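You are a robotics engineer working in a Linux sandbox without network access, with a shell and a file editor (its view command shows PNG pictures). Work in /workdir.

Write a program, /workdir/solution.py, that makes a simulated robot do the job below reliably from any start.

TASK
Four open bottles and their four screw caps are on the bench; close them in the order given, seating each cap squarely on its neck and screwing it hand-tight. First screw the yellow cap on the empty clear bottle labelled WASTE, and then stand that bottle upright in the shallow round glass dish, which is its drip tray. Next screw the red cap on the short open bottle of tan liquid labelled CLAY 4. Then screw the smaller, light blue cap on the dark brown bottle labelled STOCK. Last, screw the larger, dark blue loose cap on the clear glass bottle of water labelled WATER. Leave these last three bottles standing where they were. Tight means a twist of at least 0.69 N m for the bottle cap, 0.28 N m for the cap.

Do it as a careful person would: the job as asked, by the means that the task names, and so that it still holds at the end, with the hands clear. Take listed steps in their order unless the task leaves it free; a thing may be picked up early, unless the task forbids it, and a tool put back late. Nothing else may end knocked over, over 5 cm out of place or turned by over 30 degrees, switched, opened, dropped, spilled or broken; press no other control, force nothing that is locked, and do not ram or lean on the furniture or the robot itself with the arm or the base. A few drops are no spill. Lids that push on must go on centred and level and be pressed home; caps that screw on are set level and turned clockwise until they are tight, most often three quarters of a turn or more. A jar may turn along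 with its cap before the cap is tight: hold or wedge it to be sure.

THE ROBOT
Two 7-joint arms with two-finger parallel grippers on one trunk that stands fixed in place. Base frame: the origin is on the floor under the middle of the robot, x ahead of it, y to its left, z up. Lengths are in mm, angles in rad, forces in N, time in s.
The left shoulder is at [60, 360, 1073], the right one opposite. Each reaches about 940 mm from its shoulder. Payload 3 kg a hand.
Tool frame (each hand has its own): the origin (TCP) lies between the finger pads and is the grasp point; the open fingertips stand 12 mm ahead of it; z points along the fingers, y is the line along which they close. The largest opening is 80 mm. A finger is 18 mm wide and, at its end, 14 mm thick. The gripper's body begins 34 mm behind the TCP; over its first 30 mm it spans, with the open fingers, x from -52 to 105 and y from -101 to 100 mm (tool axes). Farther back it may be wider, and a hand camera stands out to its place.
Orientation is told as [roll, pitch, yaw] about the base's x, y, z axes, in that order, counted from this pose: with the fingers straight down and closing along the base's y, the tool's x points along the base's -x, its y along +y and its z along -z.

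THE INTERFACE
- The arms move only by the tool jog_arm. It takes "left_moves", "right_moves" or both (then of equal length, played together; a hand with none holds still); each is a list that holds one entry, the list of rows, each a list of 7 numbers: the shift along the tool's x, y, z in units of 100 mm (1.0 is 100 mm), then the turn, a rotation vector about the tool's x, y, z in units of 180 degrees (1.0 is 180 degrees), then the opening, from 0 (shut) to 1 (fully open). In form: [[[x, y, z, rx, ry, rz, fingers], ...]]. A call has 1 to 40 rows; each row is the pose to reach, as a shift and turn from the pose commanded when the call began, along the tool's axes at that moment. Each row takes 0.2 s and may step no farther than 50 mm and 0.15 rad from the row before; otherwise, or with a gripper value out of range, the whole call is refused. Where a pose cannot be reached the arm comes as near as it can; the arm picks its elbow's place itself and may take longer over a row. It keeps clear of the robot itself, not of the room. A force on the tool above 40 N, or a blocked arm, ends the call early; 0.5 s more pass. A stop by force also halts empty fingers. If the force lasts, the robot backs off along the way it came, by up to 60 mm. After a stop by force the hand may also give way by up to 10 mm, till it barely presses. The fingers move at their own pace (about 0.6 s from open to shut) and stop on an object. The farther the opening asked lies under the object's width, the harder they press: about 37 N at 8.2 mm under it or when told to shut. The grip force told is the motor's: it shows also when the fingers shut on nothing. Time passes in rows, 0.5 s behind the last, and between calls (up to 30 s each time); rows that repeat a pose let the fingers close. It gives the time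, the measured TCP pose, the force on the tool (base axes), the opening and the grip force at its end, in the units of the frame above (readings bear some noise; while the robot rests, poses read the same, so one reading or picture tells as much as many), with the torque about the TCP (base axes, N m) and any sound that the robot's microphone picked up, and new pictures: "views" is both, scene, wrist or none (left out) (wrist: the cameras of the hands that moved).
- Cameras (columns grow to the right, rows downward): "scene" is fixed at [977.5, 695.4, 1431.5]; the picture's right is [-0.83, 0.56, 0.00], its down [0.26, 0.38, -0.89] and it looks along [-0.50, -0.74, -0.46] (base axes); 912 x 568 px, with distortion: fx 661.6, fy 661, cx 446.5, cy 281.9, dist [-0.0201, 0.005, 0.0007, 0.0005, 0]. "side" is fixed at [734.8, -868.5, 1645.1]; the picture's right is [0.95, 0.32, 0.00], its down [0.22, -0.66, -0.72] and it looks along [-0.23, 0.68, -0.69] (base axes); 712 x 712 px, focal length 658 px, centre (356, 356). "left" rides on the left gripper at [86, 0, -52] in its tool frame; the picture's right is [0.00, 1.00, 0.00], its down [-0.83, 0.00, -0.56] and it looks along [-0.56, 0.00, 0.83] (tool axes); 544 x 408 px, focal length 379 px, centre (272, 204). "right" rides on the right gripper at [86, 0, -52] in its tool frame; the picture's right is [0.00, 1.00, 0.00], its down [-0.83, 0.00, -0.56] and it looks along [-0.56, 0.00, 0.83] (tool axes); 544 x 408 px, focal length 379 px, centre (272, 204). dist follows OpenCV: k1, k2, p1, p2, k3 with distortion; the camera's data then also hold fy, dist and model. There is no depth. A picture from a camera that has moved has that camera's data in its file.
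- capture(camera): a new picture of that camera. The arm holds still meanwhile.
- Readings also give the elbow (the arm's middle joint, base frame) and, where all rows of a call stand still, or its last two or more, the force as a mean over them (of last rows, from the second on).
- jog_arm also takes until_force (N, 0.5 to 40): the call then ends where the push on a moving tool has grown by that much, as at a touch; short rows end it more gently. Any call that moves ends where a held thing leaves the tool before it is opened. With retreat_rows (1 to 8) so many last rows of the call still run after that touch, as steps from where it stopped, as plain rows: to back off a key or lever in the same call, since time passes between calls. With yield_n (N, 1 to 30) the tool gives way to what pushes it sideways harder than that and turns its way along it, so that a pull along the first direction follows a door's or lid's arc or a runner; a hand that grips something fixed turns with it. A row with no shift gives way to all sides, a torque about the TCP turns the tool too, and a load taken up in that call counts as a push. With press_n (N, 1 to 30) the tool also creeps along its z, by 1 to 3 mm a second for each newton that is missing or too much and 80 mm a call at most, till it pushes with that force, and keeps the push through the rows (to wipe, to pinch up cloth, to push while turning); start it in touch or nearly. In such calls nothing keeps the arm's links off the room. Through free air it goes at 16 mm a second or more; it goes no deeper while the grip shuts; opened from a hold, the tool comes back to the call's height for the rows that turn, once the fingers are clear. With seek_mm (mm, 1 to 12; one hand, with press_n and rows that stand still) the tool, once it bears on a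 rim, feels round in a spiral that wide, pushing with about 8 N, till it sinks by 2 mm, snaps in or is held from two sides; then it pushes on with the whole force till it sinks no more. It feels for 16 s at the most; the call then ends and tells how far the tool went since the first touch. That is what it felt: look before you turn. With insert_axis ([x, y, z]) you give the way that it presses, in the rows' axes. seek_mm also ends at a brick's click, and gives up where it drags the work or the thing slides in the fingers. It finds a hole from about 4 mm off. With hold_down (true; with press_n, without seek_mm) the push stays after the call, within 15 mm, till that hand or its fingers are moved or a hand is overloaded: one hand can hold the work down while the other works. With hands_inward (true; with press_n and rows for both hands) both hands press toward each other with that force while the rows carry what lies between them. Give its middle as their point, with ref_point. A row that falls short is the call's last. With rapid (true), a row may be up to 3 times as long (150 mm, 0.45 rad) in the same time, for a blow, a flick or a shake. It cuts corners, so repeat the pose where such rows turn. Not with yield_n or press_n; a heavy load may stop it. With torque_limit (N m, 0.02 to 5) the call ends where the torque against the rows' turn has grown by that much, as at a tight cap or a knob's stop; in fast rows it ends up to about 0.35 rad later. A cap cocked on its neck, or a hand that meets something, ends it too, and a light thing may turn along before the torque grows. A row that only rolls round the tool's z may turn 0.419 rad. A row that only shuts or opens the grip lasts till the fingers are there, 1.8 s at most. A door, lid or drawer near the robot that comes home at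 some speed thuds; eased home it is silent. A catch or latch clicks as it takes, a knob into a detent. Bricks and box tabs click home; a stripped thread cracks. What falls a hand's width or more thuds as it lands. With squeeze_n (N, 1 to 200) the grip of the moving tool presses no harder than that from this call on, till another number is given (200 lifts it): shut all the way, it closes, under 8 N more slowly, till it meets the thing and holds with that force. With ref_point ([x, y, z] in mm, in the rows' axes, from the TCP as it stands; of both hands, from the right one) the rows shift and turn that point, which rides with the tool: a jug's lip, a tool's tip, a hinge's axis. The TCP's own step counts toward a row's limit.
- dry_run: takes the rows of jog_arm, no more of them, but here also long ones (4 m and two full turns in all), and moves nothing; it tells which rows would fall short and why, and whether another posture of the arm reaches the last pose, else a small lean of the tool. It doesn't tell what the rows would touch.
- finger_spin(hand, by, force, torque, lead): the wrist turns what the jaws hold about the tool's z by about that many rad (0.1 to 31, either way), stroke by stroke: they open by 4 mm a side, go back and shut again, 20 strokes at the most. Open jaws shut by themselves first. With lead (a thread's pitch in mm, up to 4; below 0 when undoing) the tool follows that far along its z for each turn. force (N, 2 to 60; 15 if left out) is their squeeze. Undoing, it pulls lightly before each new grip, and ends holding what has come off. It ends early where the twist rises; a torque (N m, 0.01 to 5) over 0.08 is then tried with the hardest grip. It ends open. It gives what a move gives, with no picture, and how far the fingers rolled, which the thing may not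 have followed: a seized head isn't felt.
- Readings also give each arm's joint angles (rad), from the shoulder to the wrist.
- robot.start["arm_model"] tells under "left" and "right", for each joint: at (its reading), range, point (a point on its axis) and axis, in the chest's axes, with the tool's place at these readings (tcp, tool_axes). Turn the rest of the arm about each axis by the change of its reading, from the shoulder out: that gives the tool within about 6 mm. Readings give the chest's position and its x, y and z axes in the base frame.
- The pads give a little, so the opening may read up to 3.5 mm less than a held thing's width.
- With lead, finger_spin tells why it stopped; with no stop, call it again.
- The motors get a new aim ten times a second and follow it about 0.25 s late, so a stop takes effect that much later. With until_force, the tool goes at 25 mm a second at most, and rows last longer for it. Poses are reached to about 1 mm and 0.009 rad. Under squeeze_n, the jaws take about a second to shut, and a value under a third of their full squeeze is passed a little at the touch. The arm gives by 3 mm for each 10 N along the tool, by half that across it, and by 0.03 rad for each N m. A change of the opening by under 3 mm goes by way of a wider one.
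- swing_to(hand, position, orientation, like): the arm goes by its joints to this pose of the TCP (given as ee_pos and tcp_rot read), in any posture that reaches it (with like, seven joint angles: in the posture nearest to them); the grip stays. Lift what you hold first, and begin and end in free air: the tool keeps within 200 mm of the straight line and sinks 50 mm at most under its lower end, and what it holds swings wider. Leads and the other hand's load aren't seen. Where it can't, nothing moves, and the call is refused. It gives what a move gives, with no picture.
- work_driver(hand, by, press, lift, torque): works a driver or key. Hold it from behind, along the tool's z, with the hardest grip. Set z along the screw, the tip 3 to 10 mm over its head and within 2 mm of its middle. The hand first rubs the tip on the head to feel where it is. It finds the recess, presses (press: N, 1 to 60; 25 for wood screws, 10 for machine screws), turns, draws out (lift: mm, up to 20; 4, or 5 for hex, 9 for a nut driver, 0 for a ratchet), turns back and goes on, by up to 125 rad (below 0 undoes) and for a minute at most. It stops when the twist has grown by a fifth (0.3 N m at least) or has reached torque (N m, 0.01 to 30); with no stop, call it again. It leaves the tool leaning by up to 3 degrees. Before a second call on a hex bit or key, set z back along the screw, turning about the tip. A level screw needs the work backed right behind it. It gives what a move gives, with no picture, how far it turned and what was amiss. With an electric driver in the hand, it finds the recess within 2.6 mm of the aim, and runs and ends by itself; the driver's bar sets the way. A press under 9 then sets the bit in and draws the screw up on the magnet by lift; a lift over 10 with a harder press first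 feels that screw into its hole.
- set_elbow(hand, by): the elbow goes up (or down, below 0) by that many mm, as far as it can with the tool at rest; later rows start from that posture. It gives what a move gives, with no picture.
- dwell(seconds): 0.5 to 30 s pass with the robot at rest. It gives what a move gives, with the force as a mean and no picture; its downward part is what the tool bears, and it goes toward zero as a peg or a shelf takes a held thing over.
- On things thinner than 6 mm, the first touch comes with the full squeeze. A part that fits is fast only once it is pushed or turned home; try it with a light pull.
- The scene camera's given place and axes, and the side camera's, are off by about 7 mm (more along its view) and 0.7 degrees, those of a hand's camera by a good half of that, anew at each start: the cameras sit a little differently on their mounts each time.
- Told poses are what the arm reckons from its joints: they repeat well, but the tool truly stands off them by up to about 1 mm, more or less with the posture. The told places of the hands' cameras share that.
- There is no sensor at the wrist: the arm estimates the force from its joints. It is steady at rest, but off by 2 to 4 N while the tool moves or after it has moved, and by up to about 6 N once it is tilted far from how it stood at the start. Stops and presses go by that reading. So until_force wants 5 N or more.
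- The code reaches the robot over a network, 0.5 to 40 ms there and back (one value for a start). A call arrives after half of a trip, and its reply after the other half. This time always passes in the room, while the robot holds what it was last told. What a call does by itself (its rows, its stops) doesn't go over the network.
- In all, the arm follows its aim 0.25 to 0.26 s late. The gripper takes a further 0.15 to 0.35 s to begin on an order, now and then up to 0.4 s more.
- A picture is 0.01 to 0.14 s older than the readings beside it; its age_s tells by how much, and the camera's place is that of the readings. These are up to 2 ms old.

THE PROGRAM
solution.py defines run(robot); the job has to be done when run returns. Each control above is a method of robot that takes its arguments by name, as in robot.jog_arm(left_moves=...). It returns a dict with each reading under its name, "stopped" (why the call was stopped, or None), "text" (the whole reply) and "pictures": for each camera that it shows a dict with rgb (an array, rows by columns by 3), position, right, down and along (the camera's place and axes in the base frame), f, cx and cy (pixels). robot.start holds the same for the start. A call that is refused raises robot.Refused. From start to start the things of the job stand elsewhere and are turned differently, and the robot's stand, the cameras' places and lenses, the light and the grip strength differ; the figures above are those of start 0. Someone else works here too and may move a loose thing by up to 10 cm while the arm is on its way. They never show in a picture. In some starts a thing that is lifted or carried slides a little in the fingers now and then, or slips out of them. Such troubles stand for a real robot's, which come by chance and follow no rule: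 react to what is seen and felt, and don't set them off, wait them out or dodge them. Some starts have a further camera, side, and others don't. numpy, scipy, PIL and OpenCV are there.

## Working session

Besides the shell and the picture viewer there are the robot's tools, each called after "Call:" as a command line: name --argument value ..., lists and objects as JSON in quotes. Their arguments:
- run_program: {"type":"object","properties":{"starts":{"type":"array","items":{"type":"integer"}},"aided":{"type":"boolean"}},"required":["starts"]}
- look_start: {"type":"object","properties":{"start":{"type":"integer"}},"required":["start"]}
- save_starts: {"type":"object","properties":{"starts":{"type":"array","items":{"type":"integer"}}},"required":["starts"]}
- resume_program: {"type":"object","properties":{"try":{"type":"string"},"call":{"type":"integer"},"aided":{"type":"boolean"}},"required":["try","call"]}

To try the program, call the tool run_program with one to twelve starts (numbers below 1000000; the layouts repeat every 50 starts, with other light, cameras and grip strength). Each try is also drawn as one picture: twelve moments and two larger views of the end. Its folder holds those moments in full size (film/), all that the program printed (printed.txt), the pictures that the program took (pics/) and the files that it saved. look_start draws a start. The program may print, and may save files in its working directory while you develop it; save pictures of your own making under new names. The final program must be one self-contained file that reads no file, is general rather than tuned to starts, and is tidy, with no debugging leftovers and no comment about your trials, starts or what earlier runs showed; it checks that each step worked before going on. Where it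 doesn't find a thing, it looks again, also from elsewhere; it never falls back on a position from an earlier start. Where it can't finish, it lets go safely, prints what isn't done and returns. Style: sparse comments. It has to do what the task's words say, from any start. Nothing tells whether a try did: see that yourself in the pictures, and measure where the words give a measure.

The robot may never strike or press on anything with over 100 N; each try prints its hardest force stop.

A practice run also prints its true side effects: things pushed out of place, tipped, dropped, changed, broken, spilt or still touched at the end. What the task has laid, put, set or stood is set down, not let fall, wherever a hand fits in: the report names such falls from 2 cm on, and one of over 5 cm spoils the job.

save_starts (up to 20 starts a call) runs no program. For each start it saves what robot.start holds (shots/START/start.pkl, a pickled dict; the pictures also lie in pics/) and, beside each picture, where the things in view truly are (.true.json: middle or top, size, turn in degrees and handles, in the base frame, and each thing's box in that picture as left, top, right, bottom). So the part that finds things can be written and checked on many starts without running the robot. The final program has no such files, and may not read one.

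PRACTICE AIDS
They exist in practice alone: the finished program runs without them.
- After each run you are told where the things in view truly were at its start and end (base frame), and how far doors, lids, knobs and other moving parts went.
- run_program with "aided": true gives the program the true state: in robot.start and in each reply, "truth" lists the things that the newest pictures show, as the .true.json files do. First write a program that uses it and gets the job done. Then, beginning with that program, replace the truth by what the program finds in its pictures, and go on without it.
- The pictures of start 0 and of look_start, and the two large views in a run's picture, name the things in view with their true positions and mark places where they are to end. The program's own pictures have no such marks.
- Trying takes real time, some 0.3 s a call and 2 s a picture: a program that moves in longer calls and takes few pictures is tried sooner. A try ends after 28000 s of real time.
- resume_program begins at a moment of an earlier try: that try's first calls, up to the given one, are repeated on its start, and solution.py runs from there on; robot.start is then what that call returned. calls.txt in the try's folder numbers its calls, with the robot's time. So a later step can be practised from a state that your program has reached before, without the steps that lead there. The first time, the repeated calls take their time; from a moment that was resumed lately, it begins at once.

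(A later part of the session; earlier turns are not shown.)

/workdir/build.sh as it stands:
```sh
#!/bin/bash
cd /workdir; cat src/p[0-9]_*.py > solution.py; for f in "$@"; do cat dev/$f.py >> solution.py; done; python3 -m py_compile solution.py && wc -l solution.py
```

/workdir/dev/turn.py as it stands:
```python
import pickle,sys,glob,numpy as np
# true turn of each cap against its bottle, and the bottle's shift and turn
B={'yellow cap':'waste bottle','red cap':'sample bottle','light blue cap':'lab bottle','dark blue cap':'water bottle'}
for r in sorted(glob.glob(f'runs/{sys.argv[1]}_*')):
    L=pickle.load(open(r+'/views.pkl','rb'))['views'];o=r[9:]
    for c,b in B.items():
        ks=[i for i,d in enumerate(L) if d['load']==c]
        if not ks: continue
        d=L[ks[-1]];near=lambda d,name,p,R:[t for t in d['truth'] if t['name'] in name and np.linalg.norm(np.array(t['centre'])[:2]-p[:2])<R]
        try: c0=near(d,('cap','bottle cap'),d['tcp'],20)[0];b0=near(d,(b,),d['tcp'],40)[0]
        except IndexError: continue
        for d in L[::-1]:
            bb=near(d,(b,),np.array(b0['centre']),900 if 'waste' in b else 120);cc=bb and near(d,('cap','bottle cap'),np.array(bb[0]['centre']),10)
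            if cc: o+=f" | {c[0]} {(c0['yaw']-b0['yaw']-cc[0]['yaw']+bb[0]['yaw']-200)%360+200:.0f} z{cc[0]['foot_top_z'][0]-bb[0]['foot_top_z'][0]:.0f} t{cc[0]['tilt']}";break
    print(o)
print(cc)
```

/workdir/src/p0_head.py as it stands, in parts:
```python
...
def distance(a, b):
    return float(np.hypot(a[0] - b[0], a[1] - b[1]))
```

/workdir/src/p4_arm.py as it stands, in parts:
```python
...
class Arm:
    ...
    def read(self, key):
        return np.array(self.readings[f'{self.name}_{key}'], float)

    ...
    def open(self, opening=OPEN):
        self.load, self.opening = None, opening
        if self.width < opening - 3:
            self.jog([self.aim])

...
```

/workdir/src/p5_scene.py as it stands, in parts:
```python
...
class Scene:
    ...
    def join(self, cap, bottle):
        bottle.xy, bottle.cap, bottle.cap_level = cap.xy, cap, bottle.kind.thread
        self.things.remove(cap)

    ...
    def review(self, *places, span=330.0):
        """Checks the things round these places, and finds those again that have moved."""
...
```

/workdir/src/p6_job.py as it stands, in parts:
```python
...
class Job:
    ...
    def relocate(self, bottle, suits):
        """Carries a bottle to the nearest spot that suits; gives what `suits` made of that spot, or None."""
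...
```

```bash
cd /workdir && grep -h ">> carry" runs/020_*/log.txt | grep -oE "lift [0-9.]+" | sort | uniq -c; grep "TRUE lab" runs/020_start170/log.txt | cut -c1-90; grep "TRUE sample" runs/020_start159/log.txt | cut -c1-100; python3 dev/turn.py 020 | cut -c1-120 | head -10; cat > dev/e11.py <<'E'


def _steps(self):
    yield 'find', self.scene.survey
    b = self.scene.named['STOCK bottle']
    yield 'move', lambda: (self.scene.review(b.xy), self.relocate(b, lambda placed: distance(placed.xy, b.xy) > 70))
    c = self.scene.named['WATER bottle']
    yield 'move', lambda: (self.scene.review(c.xy), self.relocate(c, lambda placed: distance(placed.xy, c.xy) > 30))
Job.steps = _steps
E
./build.sh dbg e11
```

```text
     43 lift 17.0
      5 lift 37.0
      5 lift 46.0
  3 t=   4.6         TRUE lab bottle (783.0, -31.0, 968.0) -177.0 0 [900.0, 1036.0]
228 t= 453.3         TRUE lab bottle (728.0, -38.0, 968.0) -176.0 0 [900.0, 1036.0]
274 t= 534.9         TRUE lab bottle (728.0, -39.0, 968.0) 171.0 0 [900.0, 1036.0]
323 t= 650.5         TRUE lab bottle (727.0, -40.0, 968.0) 169.0 0 [900.0, 1036.0]
  3 t=   5.2         TRUE sample bottle (643.0, 153.0, 957.0) -4.0 0 [900.0, 1014.0]
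143 t= 287.9         TRUE sample bottle (1042.0, 70.0, 953.0) -30.0 0 [900.0, 1005.0]
147 t= 295.5         TRUE sample bottle (642.0, 152.0, 975.0) -4.0 0 [918.0, 1032.0]
150 t= 299.1         TRUE sample bottle (679.0, 70.0, 975.0) -10.0 0 [918.0, 1032.0]
155 t= 306.4         TRUE sample bottle (680.0, 71.0, 957.0) -10.0 0 [900.0, 1014.0]
182 t= 355.1         TRUE sample bottle (681.0, 71.0, 957.0) -35.0 0 [900.0, 1014.0]
222 t= 447.5         TRUE sample bottle (681.0, 71.0, 957.0) -41.0 0 [900.0, 1014.0]
232 t= 461.2         TRUE sample bottle (681.0, 71.0, 973.0) -41.0 0 [916.0, 1030.0]
235 t= 465.4         TRUE sample bottle (652.0, 148.0, 957.0) -43.0 0 [900.0, 1014.0]
241 t= 471.9         TRUE sample bottle (650.0, 149.0, 957.0) -43.0 0 [900.0, 1014.0]
start106 | y 359 z117 t0 | r 360 z86 t0 | l 432 z116 t0 | d 353 z117 t0
start123 | y 359 z117 t0 | r 360 z86 t0 | l 427 z116 t0 | d 354 z117 t0
start155 | y 360 z117 t0 | r 359 z86 t0 | l 431 z116 t0 | d 354 z117 t0
start157 | y 360 z117 t0 | r 361 z86 t0 | l 432 z116 t0 | d 350 z117 t0
start159 | y 359 z117 t0 | r 361 z86 t0 | l 432 z116 t0 | d 351 z117 t0
start160 | y 360 z117 t0 | r 360 z86 t0 | l 430 z116 t0 | d 352 z117 t0
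start165 | y 359 z117 t0 | r 361 z86 t0 | l 427 z116 t0 | d 352 z117 t0
start166 | y 360 z117 t0 | r 361 z86 t0 | l 431 z116 t0 | d 352 z117 t0
start168 | y 360 z117 t0 | r 359 z86 t0 | l 432 z116 t0 | d 350 z117 t0
start170 | y 359 z117 t0 | r 360 z86 t0 | l 432 z116 t0 | d 351 z117 t0
1959 solution.py
```

Call:
run_program --starts '[103]' --aided true

```text
start 103: the program ran to its end; ended at 143 s after 79 calls; force stops 0; side effects: none; picture: runs/021_start103/film.png
truly, at the start (base frame, mm): waste bottle middle [656.0, 136.0, 970.0], turned -172.0 degrees; petri dish middle [613.0, -544.0, 907.0], turned 124.0 degrees; sample bottle middle [749.0, 102.0, 957.0], turned 3.0 degrees; lab bottle middle [707.0, -15.0, 968.0], turned -173.0 degrees; water bottle middle [727.0, -188.0, 970.0], turned 11.0 degrees; bottle cap middle [620.0, -230.0, 913.0], turned -90.0 degrees; cap middle [620.0, -110.0, 913.0], turned -90.0 degrees; bottle cap middle [630.0, 230.0, 915.0], turned -90.0 degrees; bottle cap middle [700.0, 310.0, 913.0], turned -90.0 degrees; long capillary tube middle [873.0, -396.0, 1072.0]; gas manifold middle [871.0, -265.0, 994.0], turned -90.0 degrees; green capillary tube middle [884.0, -343.0, 1037.0]; tube cap middle [939.0, 270.0, 966.0], turned -90.0 degrees; centrifuge mains switch middle [796.0, 535.0, 941.0], turned to -12.0 degrees (shut -12.0, open 12.0); tube cap middle [939.0, 310.0, 966.0], turned -90.0 degrees; tube cap middle [939.0, 350.0, 966.0], turned -90.0 degrees
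truly, at the end (base frame, mm): waste bottle middle [656.0, 136.0, 970.0], turned -172.0 degrees; petri dish middle [613.0, -544.0, 907.0], turned 124.0 degrees; sample bottle middle [749.0, 102.0, 957.0], turned 3.0 degrees; lab bottle middle [640.0, 10.0, 968.0], turned -174.0 degrees; water bottle middle [700.0, -171.0, 970.0], turned 13.0 degrees
truly, parts that move: centrifuge mains switch turns from -12 (shut) to 12 (open) degrees: -12 at the start, -12 to -12 on the way, -12 at the end; top drawer slides from 0 (shut) to 475 (open) mm: 0 at the start, 0 to 0 on the way, 0 at the end
All four bottles are closed.
real 245 s, cpu 10 s, calls 79, views 27
```

```bash
cd /workdir && cat > dev/creep.py <<'E'
import re,sys,glob,numpy as np
N={'CLAY':'sample','STOC':'lab','WATE':'water','WAST':'waste'};R={k:[] for k in N}
for f in sorted(sum((glob.glob(f'runs/{a}_*/log.txt') for a in sys.argv[1:]),[])):
    L=open(f).read().split('\n')
    for i,l in enumerate(L):
        m=re.search(r'>> start_thread Stroke\(\w+ tilt (\S+) .*\) (\w{4}).*@\[([^]]*)\]',l)
        if not m or any('COCK' in x for x in L[i-25:i]): continue
        xy=np.array(m[3].split(),float)
        def yaw(ls):
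            for x in ls:
                q=re.search(rf'TRUE {N[m[2]]} bottle \((\S+), (\S+), \S+ (\S+)',x)
                if q and np.hypot(float(q[1])-xy[0],float(q[2])-xy[1])<15: return float(q[3])
            return np.nan
        j=next(k for k in range(i,i+9) if 'squeeze' in L[k])
        F=[np.array(re.search(r'F=\[([^]]*)\]',L[k])[1].split(),float) for k in (j,j+1,j+2,j+3)]
        R[m[2]].append((round(F[2][2]-F[3][2],1),int(m[1]),(yaw(L[i:])-yaw(L[i::-1])+180)%360-180))
for k,v in R.items(): print(k,' '.join(f'{a}/t{b}:{c:.0f}' for a,b,c in sorted(v)))
E
python3 dev/creep.py 019 020; cat > dev/moved.py <<'E'
import glob,re,numpy as np
for f in sorted(glob.glob('runs/0[012]*/log.txt')):
    for l in open(f):
        m=re.search(r'= trace (.*?)@\[([^]]*)\].*True .*@\[([^]]*)\]',l)
        if m:
            d=np.linalg.norm(np.array(m[2].split(),float)-np.array(m[3].split(),float))
            if d>20: print(f[5:17],l[:13],m[1],round(d),end='; ')
E
python3 dev/moved.py
```

```text
CLAY 4.9/t-10:-27 5.4/t-10:-15 5.6/t0:-13 5.6/t0:-9 5.6/t0:-8 5.7/t0:-11 6.3/t0:-9 6.4/t-10:-27 6.4/t0:-11 6.4/t0:0 6.5/t-20:-17 6.7/t0:-7 6.8/t0:-10 7.4/t0:-5 7.5/t-10:-3 8.0/t0:-25 8.0/t0:-3
STOC 2.6/t-20:-20 3.6/t-20:-24 5.0/t-10:-16 5.1/t0:-13 5.4/t-20:-32 5.5/t0:-4 5.9/t0:-17 6.1/t0:-9 6.4/t0:-3 6.5/t-10:-24 6.5/t0:-26 7.1/t0:-13 7.1/t0:-12 7.2/t0:-8 7.4/t-10:-6 8.0/t0:-3 8.1/t-20:-25 8.2/t0:-6 8.5/t0:-1
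WATE 5.2/t-10:-8 5.2/t0:-1 5.2/t0:0 5.3/t0:0 5.8/t-10:-8 6.1/t0:-3 6.3/t0:-7 6.4/t0:-12 6.5/t0:-4 6.6/t0:-5 6.7/t0:-12 6.8/t0:-5 6.9/t0:-2 7.1/t0:-7 7.1/t0:-3 7.9/t0:-6 8.6/t0:-10 8.7/t-20:-8 8.9/t0:-1 9.0/t-20:-11
WAST 5.2/t0:-13 5.7/t0:-16 5.9/t0:-14 5.9/t0:-8 6.0/t0:-1 6.1/t0:-16 6.3/t0:-9 6.4/t0:-13 6.5/t-10:-19 6.5/t0:-19 6.7/t0:-21 6.9/t0:-21 6.9/t0:-9 8.6/t0:-5 8.7/t0:-2 9.1/t0:-2 10.1/t0:-4 10.4/t0:-2
008_start0/l  63 t= 146.3  yellow cap 43; 010_start0/l 138 t= 273.4  WASTE bottle 26; 011_start14/ 276 t= 539.8  light blue cap 89; 011_start16/ 460 t= 893.9  dish 310; 011_start17/  56 t= 119.6  yellow cap 88; 011_start19/ 133 t= 264.8  WASTE bottle 64; 011_start6/l 131 t= 284.5  WASTE bottle 57; 014_start9/l 136 t= 277.8  WASTE bottle 62; 014_start9/l 142 t= 288.0  STOCK bottle 52; 017_start11/ 360 t= 728.4  WATER bottle 24; 017_start11/ 382 t= 766.4  WATER bottle 55; 017_start29/ 398 t= 791.5  WATER bottle 64; 018_start72/  39 t=  82.1  STOCK bottle 83; 018_start73/ 133 t= 263.4  WASTE bottle 63; 019_start106 117 t= 245.4  STOCK bottle 87; 020_start170 230 t= 455.5  STOCK bottle 56; 
```

```bash
cd /workdir && ls && cat build.sh && wc -l src/* && cat src/p6_job.py
```

```text
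__pycache__
build.sh
dev
lg.sh
mont.py
pics
runs
shots
solution.py
src
start0
summ.py
v
#!/bin/bash
cd /workdir; cat src/p[0-9]_*.py > solution.py; for f in "$@"; do cat dev/$f.py >> solution.py; done; python3 -m py_compile solution.py && wc -l solution.py
   63 src/p0_head.py
  478 src/p1_vision.py
   84 src/p2_kin.py
  324 src/p3_plan.py
  243 src/p4_arm.py
  213 src/p5_scene.py
  464 src/p6_job.py
 1869 total


# Cap, bottle, and the twist that counts as tight in N m.
PAIRS = [('yellow cap', 'WASTE bottle', 0.69), ('red cap', 'CLAY 4 bottle', 0.69),
         ('light blue cap', 'STOCK bottle', 0.28), ('dark blue cap', 'WATER bottle', 0.69)]
TWIST_MARGIN = 0.4
DISH_FLOOR = 4.0
DISH_LIFT = 37.0


def grip_width(thing):
    return 2 * thing.cylinders()[-1][0] - 2


def likeliest_offset(misses):
    """Where the neck most likely is, given the offsets at which the cap has met its rim."""
    offsets = np.mgrid[-4:4.1:0.25, -4:4.1:0.25].reshape(2, -1).T
    odds = 1 / (1 + dot(offsets, offsets) / 3) ** 3
    for miss in misses:
        odds *= 1 - np.exp(-dot(offsets - miss, offsets - miss) ** 2)
    return offsets[odds.argmax()]


def surely_above(twists, least):
    """The more of the last readings agree, the less margin their mean needs."""
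    return any(np.mean(twists[-n:]) > least + TWIST_MARGIN / math.sqrt(n) for n in range(1, len(twists) + 1))


class Job:
    def __init__(self, robot):
        readings = dict(robot.start)
        self.robot = robot
        self.arms = [Arm(robot, name, readings) for name in ('left', 'right')]
        self.scene = Scene(self.arms)
        self.planner = Planner(self.arms, self.scene.bench)
        self.homes = {}
        self.holding = self.taken_from = None

    def plan(self, *left_out):
        return self.planner.without(self.scene.things, *left_out)

    def hover(self, arm, thing, yaw, tilt):
        """Brings the hand over a thing and measures its place from there."""
        self.scene.make_way(arm)
        height = max(thing.top + 55, 185)
        if arm.load:
            arm.go(self.plan(arm.load).ferry(arm, thing.xy, yaw, height), step=30)
        else:
            back = (height - thing.top + 20) * math.tan(0.28 - tilt) - 100
            arm.travel(thing.xy - max(back, 0) * heading(yaw), height, yaw, tilt)
        view = arm.look()
        if self.scene.confirm(thing, view) is False:
            raise Trouble(f'the {thing.name} is no longer where it was')
        return view

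    def grasp(self, arm, thing, yaw, tilt):
        self.hover(arm, thing, yaw, tilt)
        self.grip(arm, thing, above(thing.xy, thing.top - BITE))

    def grip(self, arm, thing, tcp, axis=UP):
        arm.opening = AJAR
        arm.climb(tcp[2] - BENCH, tcp, until_force=9)
        arm.shut(grip_width(thing))
        closing = arm.tool[:2, 1]
        thing.xy = thing.xy + closing * (closing @ (arm.tcp[:2] - thing.xy))
        arm.attach(thing, axis)
        self.taken_from = thing.xy

    def set_down(self, arm):
        arm.land(0.0)
        arm.load.foot = 0.0
        self.let_go(arm)

    def let_go(self, arm):
        arm.open(AJAR)
        if arm.tcp[2] < BENCH + 180:
            arm.climb(185, step=25)

    def lay_aside(self, arm, suits=lambda cap: True, near=None):
        """Puts the cap in the hand on a roomy spot from which it can be taken anew."""
        cap, tilt = arm.load, np.clip(arm.level_tilt(), *STEEPEST)
        for xy in self.plan(cap).spots(cap, self.taken_from if near is None else near, 3):
            laid = Thing(cap.name, xy)
            yaw = self.plan(cap).grip_yaw(arm, laid, tilt)
            if yaw is not None and suits(laid):
                self.scene.make_way(arm)
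                arm.travel(xy, 185, yaw, tilt)
                arm.climb(cap.kind.height + 35, xy, until_force=9)
                return self.set_down(arm)
        raise Trouble(f'there is no room to lay the {cap.name} down')

    def retrieve(self, cap, bottle):
        """Sees to it that a cap that has slipped out is upright again, on the bench or on its neck."""
        for _ in range(5):
            middle, axis = self.scene.seek_fallen(cap)
            upper = axis if axis[2] > -0.3 else -axis
            foot = middle - cap.kind.height / 2 * upper
            cap.xy, cap.foot = foot[:2], foot[2] - BENCH
            on_neck = distance(cap.xy, bottle.xy) < 4 and abs(cap.foot - bottle.kind.thread) < 5
            if axis[2] > 0.985 and (cap.foot < 7 or on_neck):
                cap.astray = False
                if on_neck:
                    self.scene.join(cap, bottle)
                return
            tcp = middle + axis * axis[2] * (cap.kind.height / 2 - BITE)
            grip = self.plan(cap).fallen_grip(tcp, upper)
            if not grip:
                self.make_room(cap)
                continue
            arm, yaw, tilt = grip
            self.scene.make_way(arm)
            arm.travel(tcp, 205, yaw, tilt)
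            self.grip(arm, cap, tcp, upper)
            arm.climb(185, step=25)
            if axis @ arm.tool[:, 2] > 0.8:
                arm = self.turn_over(arm)
            self.lay_aside(arm)
        raise Trouble(f'the {cap.name} does not come to lie upright')

    def turn_over(self, giver):
        """Passes a cap that is held by its open end to the other hand, which takes it by its top."""
        cap, taker = giver.load, next(arm for arm in self.arms if arm is not giver)
        tool = from_side(-giver.side * math.pi / 2) @ Rot.from_euler('y', giver.level_tilt()).as_matrix()
        facing = from_side(giver.side * math.pi / 2) @ Rot.from_euler('z', taker.side * math.pi / 2).as_matrix()
        ahead = facing[:, 2]
        self.scene.park(giver)
        giver.swing((above((560, 0), LOOKOUT), tool))
        tcp = above(cap.xy, cap.foot) + BITE * ahead
        taker.open()
        taker.swing((tcp - 80 * ahead, facing))
        try:
            taker.go([(tcp, facing)], step=15, until_force=9)
            taker.shut(grip_width(cap))
            giver.open()
            foot = tcp + (cap.kind.height - BITE) * ahead
            cap.xy, cap.foot = foot[:2], foot[2] - BENCH
            taker.attach(cap, -ahead)
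        finally:
            if not taker.load:
                taker.open()
            giver.go(giver.shifted(110 * ahead), step=25)
        self.scene.park(giver)
        self.scene.park(taker)
        return taker

    def relocate(self, bottle, suits):
        """Carries a bottle to the nearest spot that suits; gives what `suits` made of that spot, or None."""
        for xy in self.plan(bottle).spots(bottle, bottle.xy)[:500]:
            found = suits(bottle.at(xy))
            route = found and self.plan(bottle).route(bottle, xy, self.arms)
            if route:
                self.carry(bottle, route)
                return found
        return None

    def bring_together(self, cap, bottle):
        """Moves a cap or its bottle, so that one hand can reach both."""
        def stroke(placed):
            return self.plan(cap, bottle).best_stroke(self.arms, placed.xy, bottle.kind.height, least=0.9)

        if not stroke(bottle) and self.relocate(bottle, stroke):
            return
        for tilt, arm in itertools.product(TILTS, self.arms):
            yaw = self.plan(cap).grip_yaw(arm, cap, tilt)
            if yaw is not None:
                self.grasp(arm, cap, yaw, tilt)
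                return self.lay_aside(arm, lambda laid: self.planner.capping(laid, bottle, self.scene.things),
                                      bottle.xy)
        self.make_room(cap)

    def make_room(self, thing):
        """Moves a bottle aside that keeps the hands from a thing."""
        bottles = [t for t in self.scene.things if t.kind.neck and 0 < distance(t.xy, thing.xy) < 145]
        for bottle in sorted(bottles, key=lambda bottle: distance(bottle.xy, thing.xy)):
            if self.relocate(bottle, lambda placed: distance(placed.xy, thing.xy) > 165):
                return
        raise Trouble(f'no hand fits round the {thing.name}')

    def put_on(self, cap, bottle):
        """Sets a cap on its bottle and starts it on the thread."""
        self.scene.review(bottle.xy, cap.xy)
        self.empty_hands()
        if cap.astray:
            self.retrieve(cap, bottle)
        if bottle.cap:
            return self.start_anew(bottle)
        plan = self.planner.capping(cap, bottle, self.scene.things)
        if not plan:
            self.bring_together(cap, bottle)
            raise Trouble(f'no arm reaches both the {cap.name} and the {bottle.name}')
        yaw, stroke = plan
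        self.grasp(stroke.arm, cap, yaw, stroke.tilt)
        self.seat(stroke, cap, bottle)
        self.start_thread(stroke, bottle)

    def start_anew(self, bottle):
        stroke = self.plan(bottle).best_stroke(self.arms, bottle.xy, bottle.kind.height)
        if not stroke:
            raise Trouble(f'no hand fits round the {bottle.cap.name}')
        self.hover(stroke.arm, bottle, stroke.first, stroke.tilt)
        self.start_thread(stroke, bottle)

    def seat(self, stroke, cap, bottle):
        """Lowers the cap over the neck; where it meets the rim, tries a little to the side."""
        arm, rim, thread = stroke.arm, bottle.top, bottle.kind.thread
        for tries in (9, 14, 20):
            if not self.scene.gauge_cap(arm, self.hover(arm, bottle, stroke.first, stroke.tilt)):
                raise Trouble(f'the {cap.name} has slid in the fingers')
            arm.go(arm.shifted(np.r_[bottle.xy - cap.xy, rim + 14 - cap.foot]), until_force=9)
            arm.follow(arm.shifted(np.r_[bottle.xy - cap.xy, -9.0]), step=3.0, until_force=6)
            misses = []
            while len(misses) < tries:
                arm.follow(arm.shifted(np.r_[bottle.xy + likeliest_offset(misses) - cap.xy, 0.0]))
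                if not arm.touch_down(cap.foot - thread + 10):
                    raise Trouble(f'the {bottle.name} is no longer under its cap')
                if cap.foot < rim - 7:
                    if cap.foot > thread + 2:
                        arm.touch_down(cap.foot - thread + 4, 9)
                    return self.scene.join(cap, bottle)
                misses.append(cap.xy - bottle.xy)
                arm.follow(arm.shifted(4.0 * UP))
        raise Trouble(f'the {cap.name} does not go over the neck')

    def start_thread(self, stroke, bottle):
        """Lets the cap settle squarely on the thread and gives it its first turn, pressing the bottle to the bench."""
        arm, span = stroke.arm, stroke.first - stroke.last
        count = math.ceil((FIRST_TURN - 0.35) / span)
        angle = min(span, FIRST_TURN / count)
        for k in range(count):
            arm.open(AJAR)
            if k:
                arm.screw(bottle.xy, -angle, pitch=0.0)
            arm.climb(bottle.top - BITE, bottle.xy, until_force=9)
            arm.shut(grip_width(bottle))
            arm.follow(arm.shifted(-14 * SPRING * UP), step=1.5)
            if arm.screw(bottle.xy, angle):
                raise Trouble(f'the hand met something while turning the {bottle.cap.name}')
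            arm.follow(arm.shifted((arm.tcp - arm.aim[0]) * UP))
        self.let_go(arm)
        bottle.cap_level, bottle.threaded = bottle.kind.thread - PITCH * FIRST_TURN / (2 * math.pi), True

    def lift(self, bottle, route):
        """Takes a bottle by its head and sees that it comes along."""
        arm = route.arm
        self.grasp(arm, bottle, arm.bearing(bottle.xy) + route.offset, route.tilt)
        self.homes.setdefault(bottle, (bottle.xy, arm))
        stood = bottle.foot
        arm.climb(arm.tcp[2] - BENCH + LOW_LIFT, step=8)
        if self.scene.left_behind(bottle, stood, arm.look()):
            arm.touch_down(LOW_LIFT + 8)
            self.let_go(arm)
            bottle.foot, bottle.threaded = stood, False
            raise Trouble(f'the {bottle.name} did not come along with the hand')

    def carry(self, bottle, route, dish=None):
        """Takes a bottle along a route, low over the bench."""
        arm = route.arm
        self.lift(bottle, route)
        height = arm.tcp[2] - BENCH - bottle.foot + route.lift
        way = [arm.within_reach(arm.bearing(xy), arm.range_to(xy), height, route.offset, route.tilt)
               for xy in route.path]
        arm.climb(height, step=8)
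        arm.go(way, step=15)
        if route.lift > DISH_LIFT:
            arm.climb(height - route.lift + DISH_LIFT, route.path[-1], until_force=9)
        view = arm.look()
        self.scene.gauge_bottle(arm, view)
        if not dish:
            arm.follow(arm.shifted(np.r_[route.path[-1] - bottle.xy, 0.0]), step=5)
            self.set_down(arm)
            if not self.scene.confirm(bottle, arm.look()):
                raise Trouble(f'the {bottle.name} does not stand where it was set down')
            return
        if self.scene.confirm(dish, view, 0.15) is not False:
            arm.follow(arm.shifted(np.r_[dish.xy - bottle.xy, 0.0]), step=5)
            if arm.land(DISH_FLOOR):
                bottle.foot = DISH_FLOOR
                return self.let_go(arm)
        arm.go(way[::-1], step=15)
        arm.climb(height - route.lift + DISH_LIFT, route.path[0], until_force=9)
        raise Trouble('the dish is no longer where it was')

    def tighten(self, bottle, least):
        """One hand holds the bottle while the other turns its cap home."""
        def tightening(placed):
            return self.plan(bottle).tightening(bottle, placed.xy)

        self.scene.review(bottle.xy, span=400)
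        if not bottle.threaded:
            self.start_anew(bottle)
        plan = tightening(bottle) or self.relocate(bottle, tightening)
        if not plan:
            self.make_room(bottle)
            raise Trouble(f'the hands find no room round the {bottle.name}')
        hold, stroke = plan
        self.planner.tried.append((bottle.xy, hold.azimuth))
        self.take_hold(bottle, hold)
        self.turn_home(bottle, hold.arm, stroke, least)
        self.scene.park(stroke.arm)
        self.release_hold()
        self.planner.tried.clear()

    def take_hold(self, bottle, hold):
        arm, way = hold.arm, hold_way(bottle.xy, hold)
        self.scene.make_way(arm)
        self.scene.park(arm)
        arm.open()
        self.holding = arm, way
        arm.swing(way[0], hold.posture[0])
        arm.go(way[1:2])
        twin = bottle.at(bottle.xy)
        if not self.scene.confirm(twin, arm.look(), 0.15) or distance(twin.xy, bottle.xy) > 6:
            raise Trouble(f'the {bottle.name} is no longer where it was')
        arm.go(way[2:5], until_force=10)
        arm.go(way[5:], step=8, until_force=10)
        arm.shut(2 * bottle.kind.body[1][0])
        closing = arm.tool[:2, 1]
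        bottle.xy = bottle.xy + closing * (closing @ (arm.tcp[:2] - bottle.xy))

    def release_hold(self):
        arm, way = self.holding
        arm.open()
        reached = int(np.argmin([np.linalg.norm(p - arm.tcp) for p, _ in way[:5]]))
        if reached == 4:
            arm.go(way[4:5], step=10)
        arm.go(way[reached::-1], step=25)
        self.scene.park(arm)
        self.holding = None

    def turn_home(self, bottle, holder, stroke, least):
        """Long strokes till the twist rises, then small steps till both hands feel that it is tight."""
        def felt():
            return (arm.twist(axis) - holder.twist(axis)) / 2

        arm, axis = stroke.arm, bottle.xy
        arm.travel(axis, bottle.top + 55, stroke.first, stroke.tilt)
        arm.opening = AJAR
        arm.climb(bottle.top - BITE, axis, until_force=9)
        first, span = arm.station()[3], stroke.first - stroke.last
        idle, twists, total, wary = [], [], 0.0, 0
        while total < 3 * math.pi:
            idle.append(felt())
            arm.shut(grip_width(bottle))
            arm.follow([arm.aim], rest=3)
            idle.append(felt())
            turned = 0.0
            while turned < span - 0.03 and not surely_above(twists, least):
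                if wary:
                    if arm.screw(axis, 0.045, rest=2):
                        raise Trouble(f'the hand met something while turning the {bottle.cap.name}')
                    wary -= 1
                elif arm.screw(axis, span - turned, 0.06, torque_limit=0.35):
                    wary = 3
                turned = first - arm.station()[3]
                twists.append(felt() - np.mean(idle))
                wary = 3 if twists[-1] > 0.2 else wary
            total += turned
            arm.open(AJAR)
            if surely_above(twists, least):
                bottle.cap_level = bottle.kind.thread - PITCH
                return self.let_go(arm)
            arm.screw(axis, -turned, pitch=0.0)
        raise Trouble(f'the {bottle.cap.name} does not get tight')

    def route_to(self, bottle, goal, arms, dish=None):
        """A route to the goal, with these arms if may be; where there is none, the bottle is set down on the way."""
        def direct(placed, arms=self.arms):
            planner = self.plan(bottle, dish) if dish else self.plan(bottle)
            return planner.route(placed, goal, arms, DISH_LIFT if dish else LOW_LIFT)

        routes = filter(None, (direct(bottle, arms), direct(bottle)))
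        route = min(routes, key=lambda route: route.lift > 100, default=None) or self.relocate(bottle, direct)
        if not route:
            raise Trouble(f'no arm can carry the {bottle.name} to its place')
        return route

    def put_back(self, bottle):
        """Brings a bottle that was moved aside home, if possible with the same arm, which undoes its turn too."""
        self.scene.review(bottle.xy, span=20)
        home, arm = self.homes.get(bottle, (bottle.xy, None))
        if distance(home, bottle.xy) > 12:
            self.scene.review(bottle.xy, home, span=250)
            self.carry(bottle, self.route_to(bottle, home, [arm]))
            if distance(home, bottle.xy) > 12:
                raise Trouble(f'the {bottle.name} does not stand where it was')
        self.homes.pop(bottle, None)

    def stand_in_dish(self, bottle, dish):
        self.scene.review(bottle.xy, span=20)
        if distance(bottle.xy, dish.xy) > 9:
            dish.occupied = False
            self.scene.review(dish.xy, bottle.xy, (dish.xy + bottle.xy) / 2, span=250)
            route = self.route_to(bottle, dish.xy, [], dish)
            self.carry(bottle, route, dish)
            dish.occupied = self.scene.shows_inside(bottle, dish, route.arm.look())
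        views = (self.scene.overlook(dish.xy, variant, CRUISE) for variant in range(4))
        dish.occupied = dish.occupied or any(self.scene.shows_inside(bottle, dish, view) for view in views)
        if not dish.occupied:
            self.scene.review(dish.xy, span=20)
            raise Trouble(f'the {bottle.name} is not seen to stand in the dish')

    def recover(self):
        """Frees the hands; a cap that is being carried stays in its hand."""
        for arm in self.arms:
            if self.holding and self.holding[0] is arm:
                continue
            if arm.load and arm.load.kind.neck:
                self.set_down(arm)
            elif not arm.load:
                self.let_go(arm)
            self.scene.park(arm)
        if self.holding:
            self.release_hold()

    def attempt(self, step, *arguments, tries=6):
        """Runs a step till it works; gives what went wrong last, or None."""
        fault = None
        for _ in range(tries):
            try:
                if fault:
                    self.recover()
                step(*arguments)
                return None
            except (Trouble, self.robot.Refused) as error:
                fault = error
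        return fault

    def empty_hands(self):
        for arm in self.arms:
            if arm.load:
                self.lay_aside(arm)

    def withdraw(self):
        self.recover()
        self.empty_hands()
        self.recover()

    def placing(self, bottle):
        if bottle.name == 'WASTE bottle':
            return f'stand the {bottle.name} in the dish', self.stand_in_dish, bottle, self.scene.named['dish']
        return f'leave the {bottle.name} where it was', self.put_back, bottle

    def steps(self):
        named = self.scene.named
        yield 'find the things', self.scene.survey
        for cap, bottle, least in PAIRS:
            yield f'put the {cap} on the {bottle}', self.put_on, named[cap], named[bottle]
            yield f'tighten the {cap}', self.tighten, named[bottle], least
            yield self.placing(named[bottle])
        for _, bottle, _ in PAIRS[:-1]:
            yield f'check the place of the {bottle}', *self.placing(named[bottle])[1:]


def run(robot):
    job = Job(robot)
    steps = list(job.steps())
    while steps:
        fault = job.attempt(*steps[0][1:])
        if fault:
            print(f'Stopped: {fault}.')
            break
        steps.pop(0)
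    job.attempt(job.withdraw, tries=2)
    print('Not done: ' + '; '.join(step[0] for step in steps) if steps else 'All four bottles are closed.')
```

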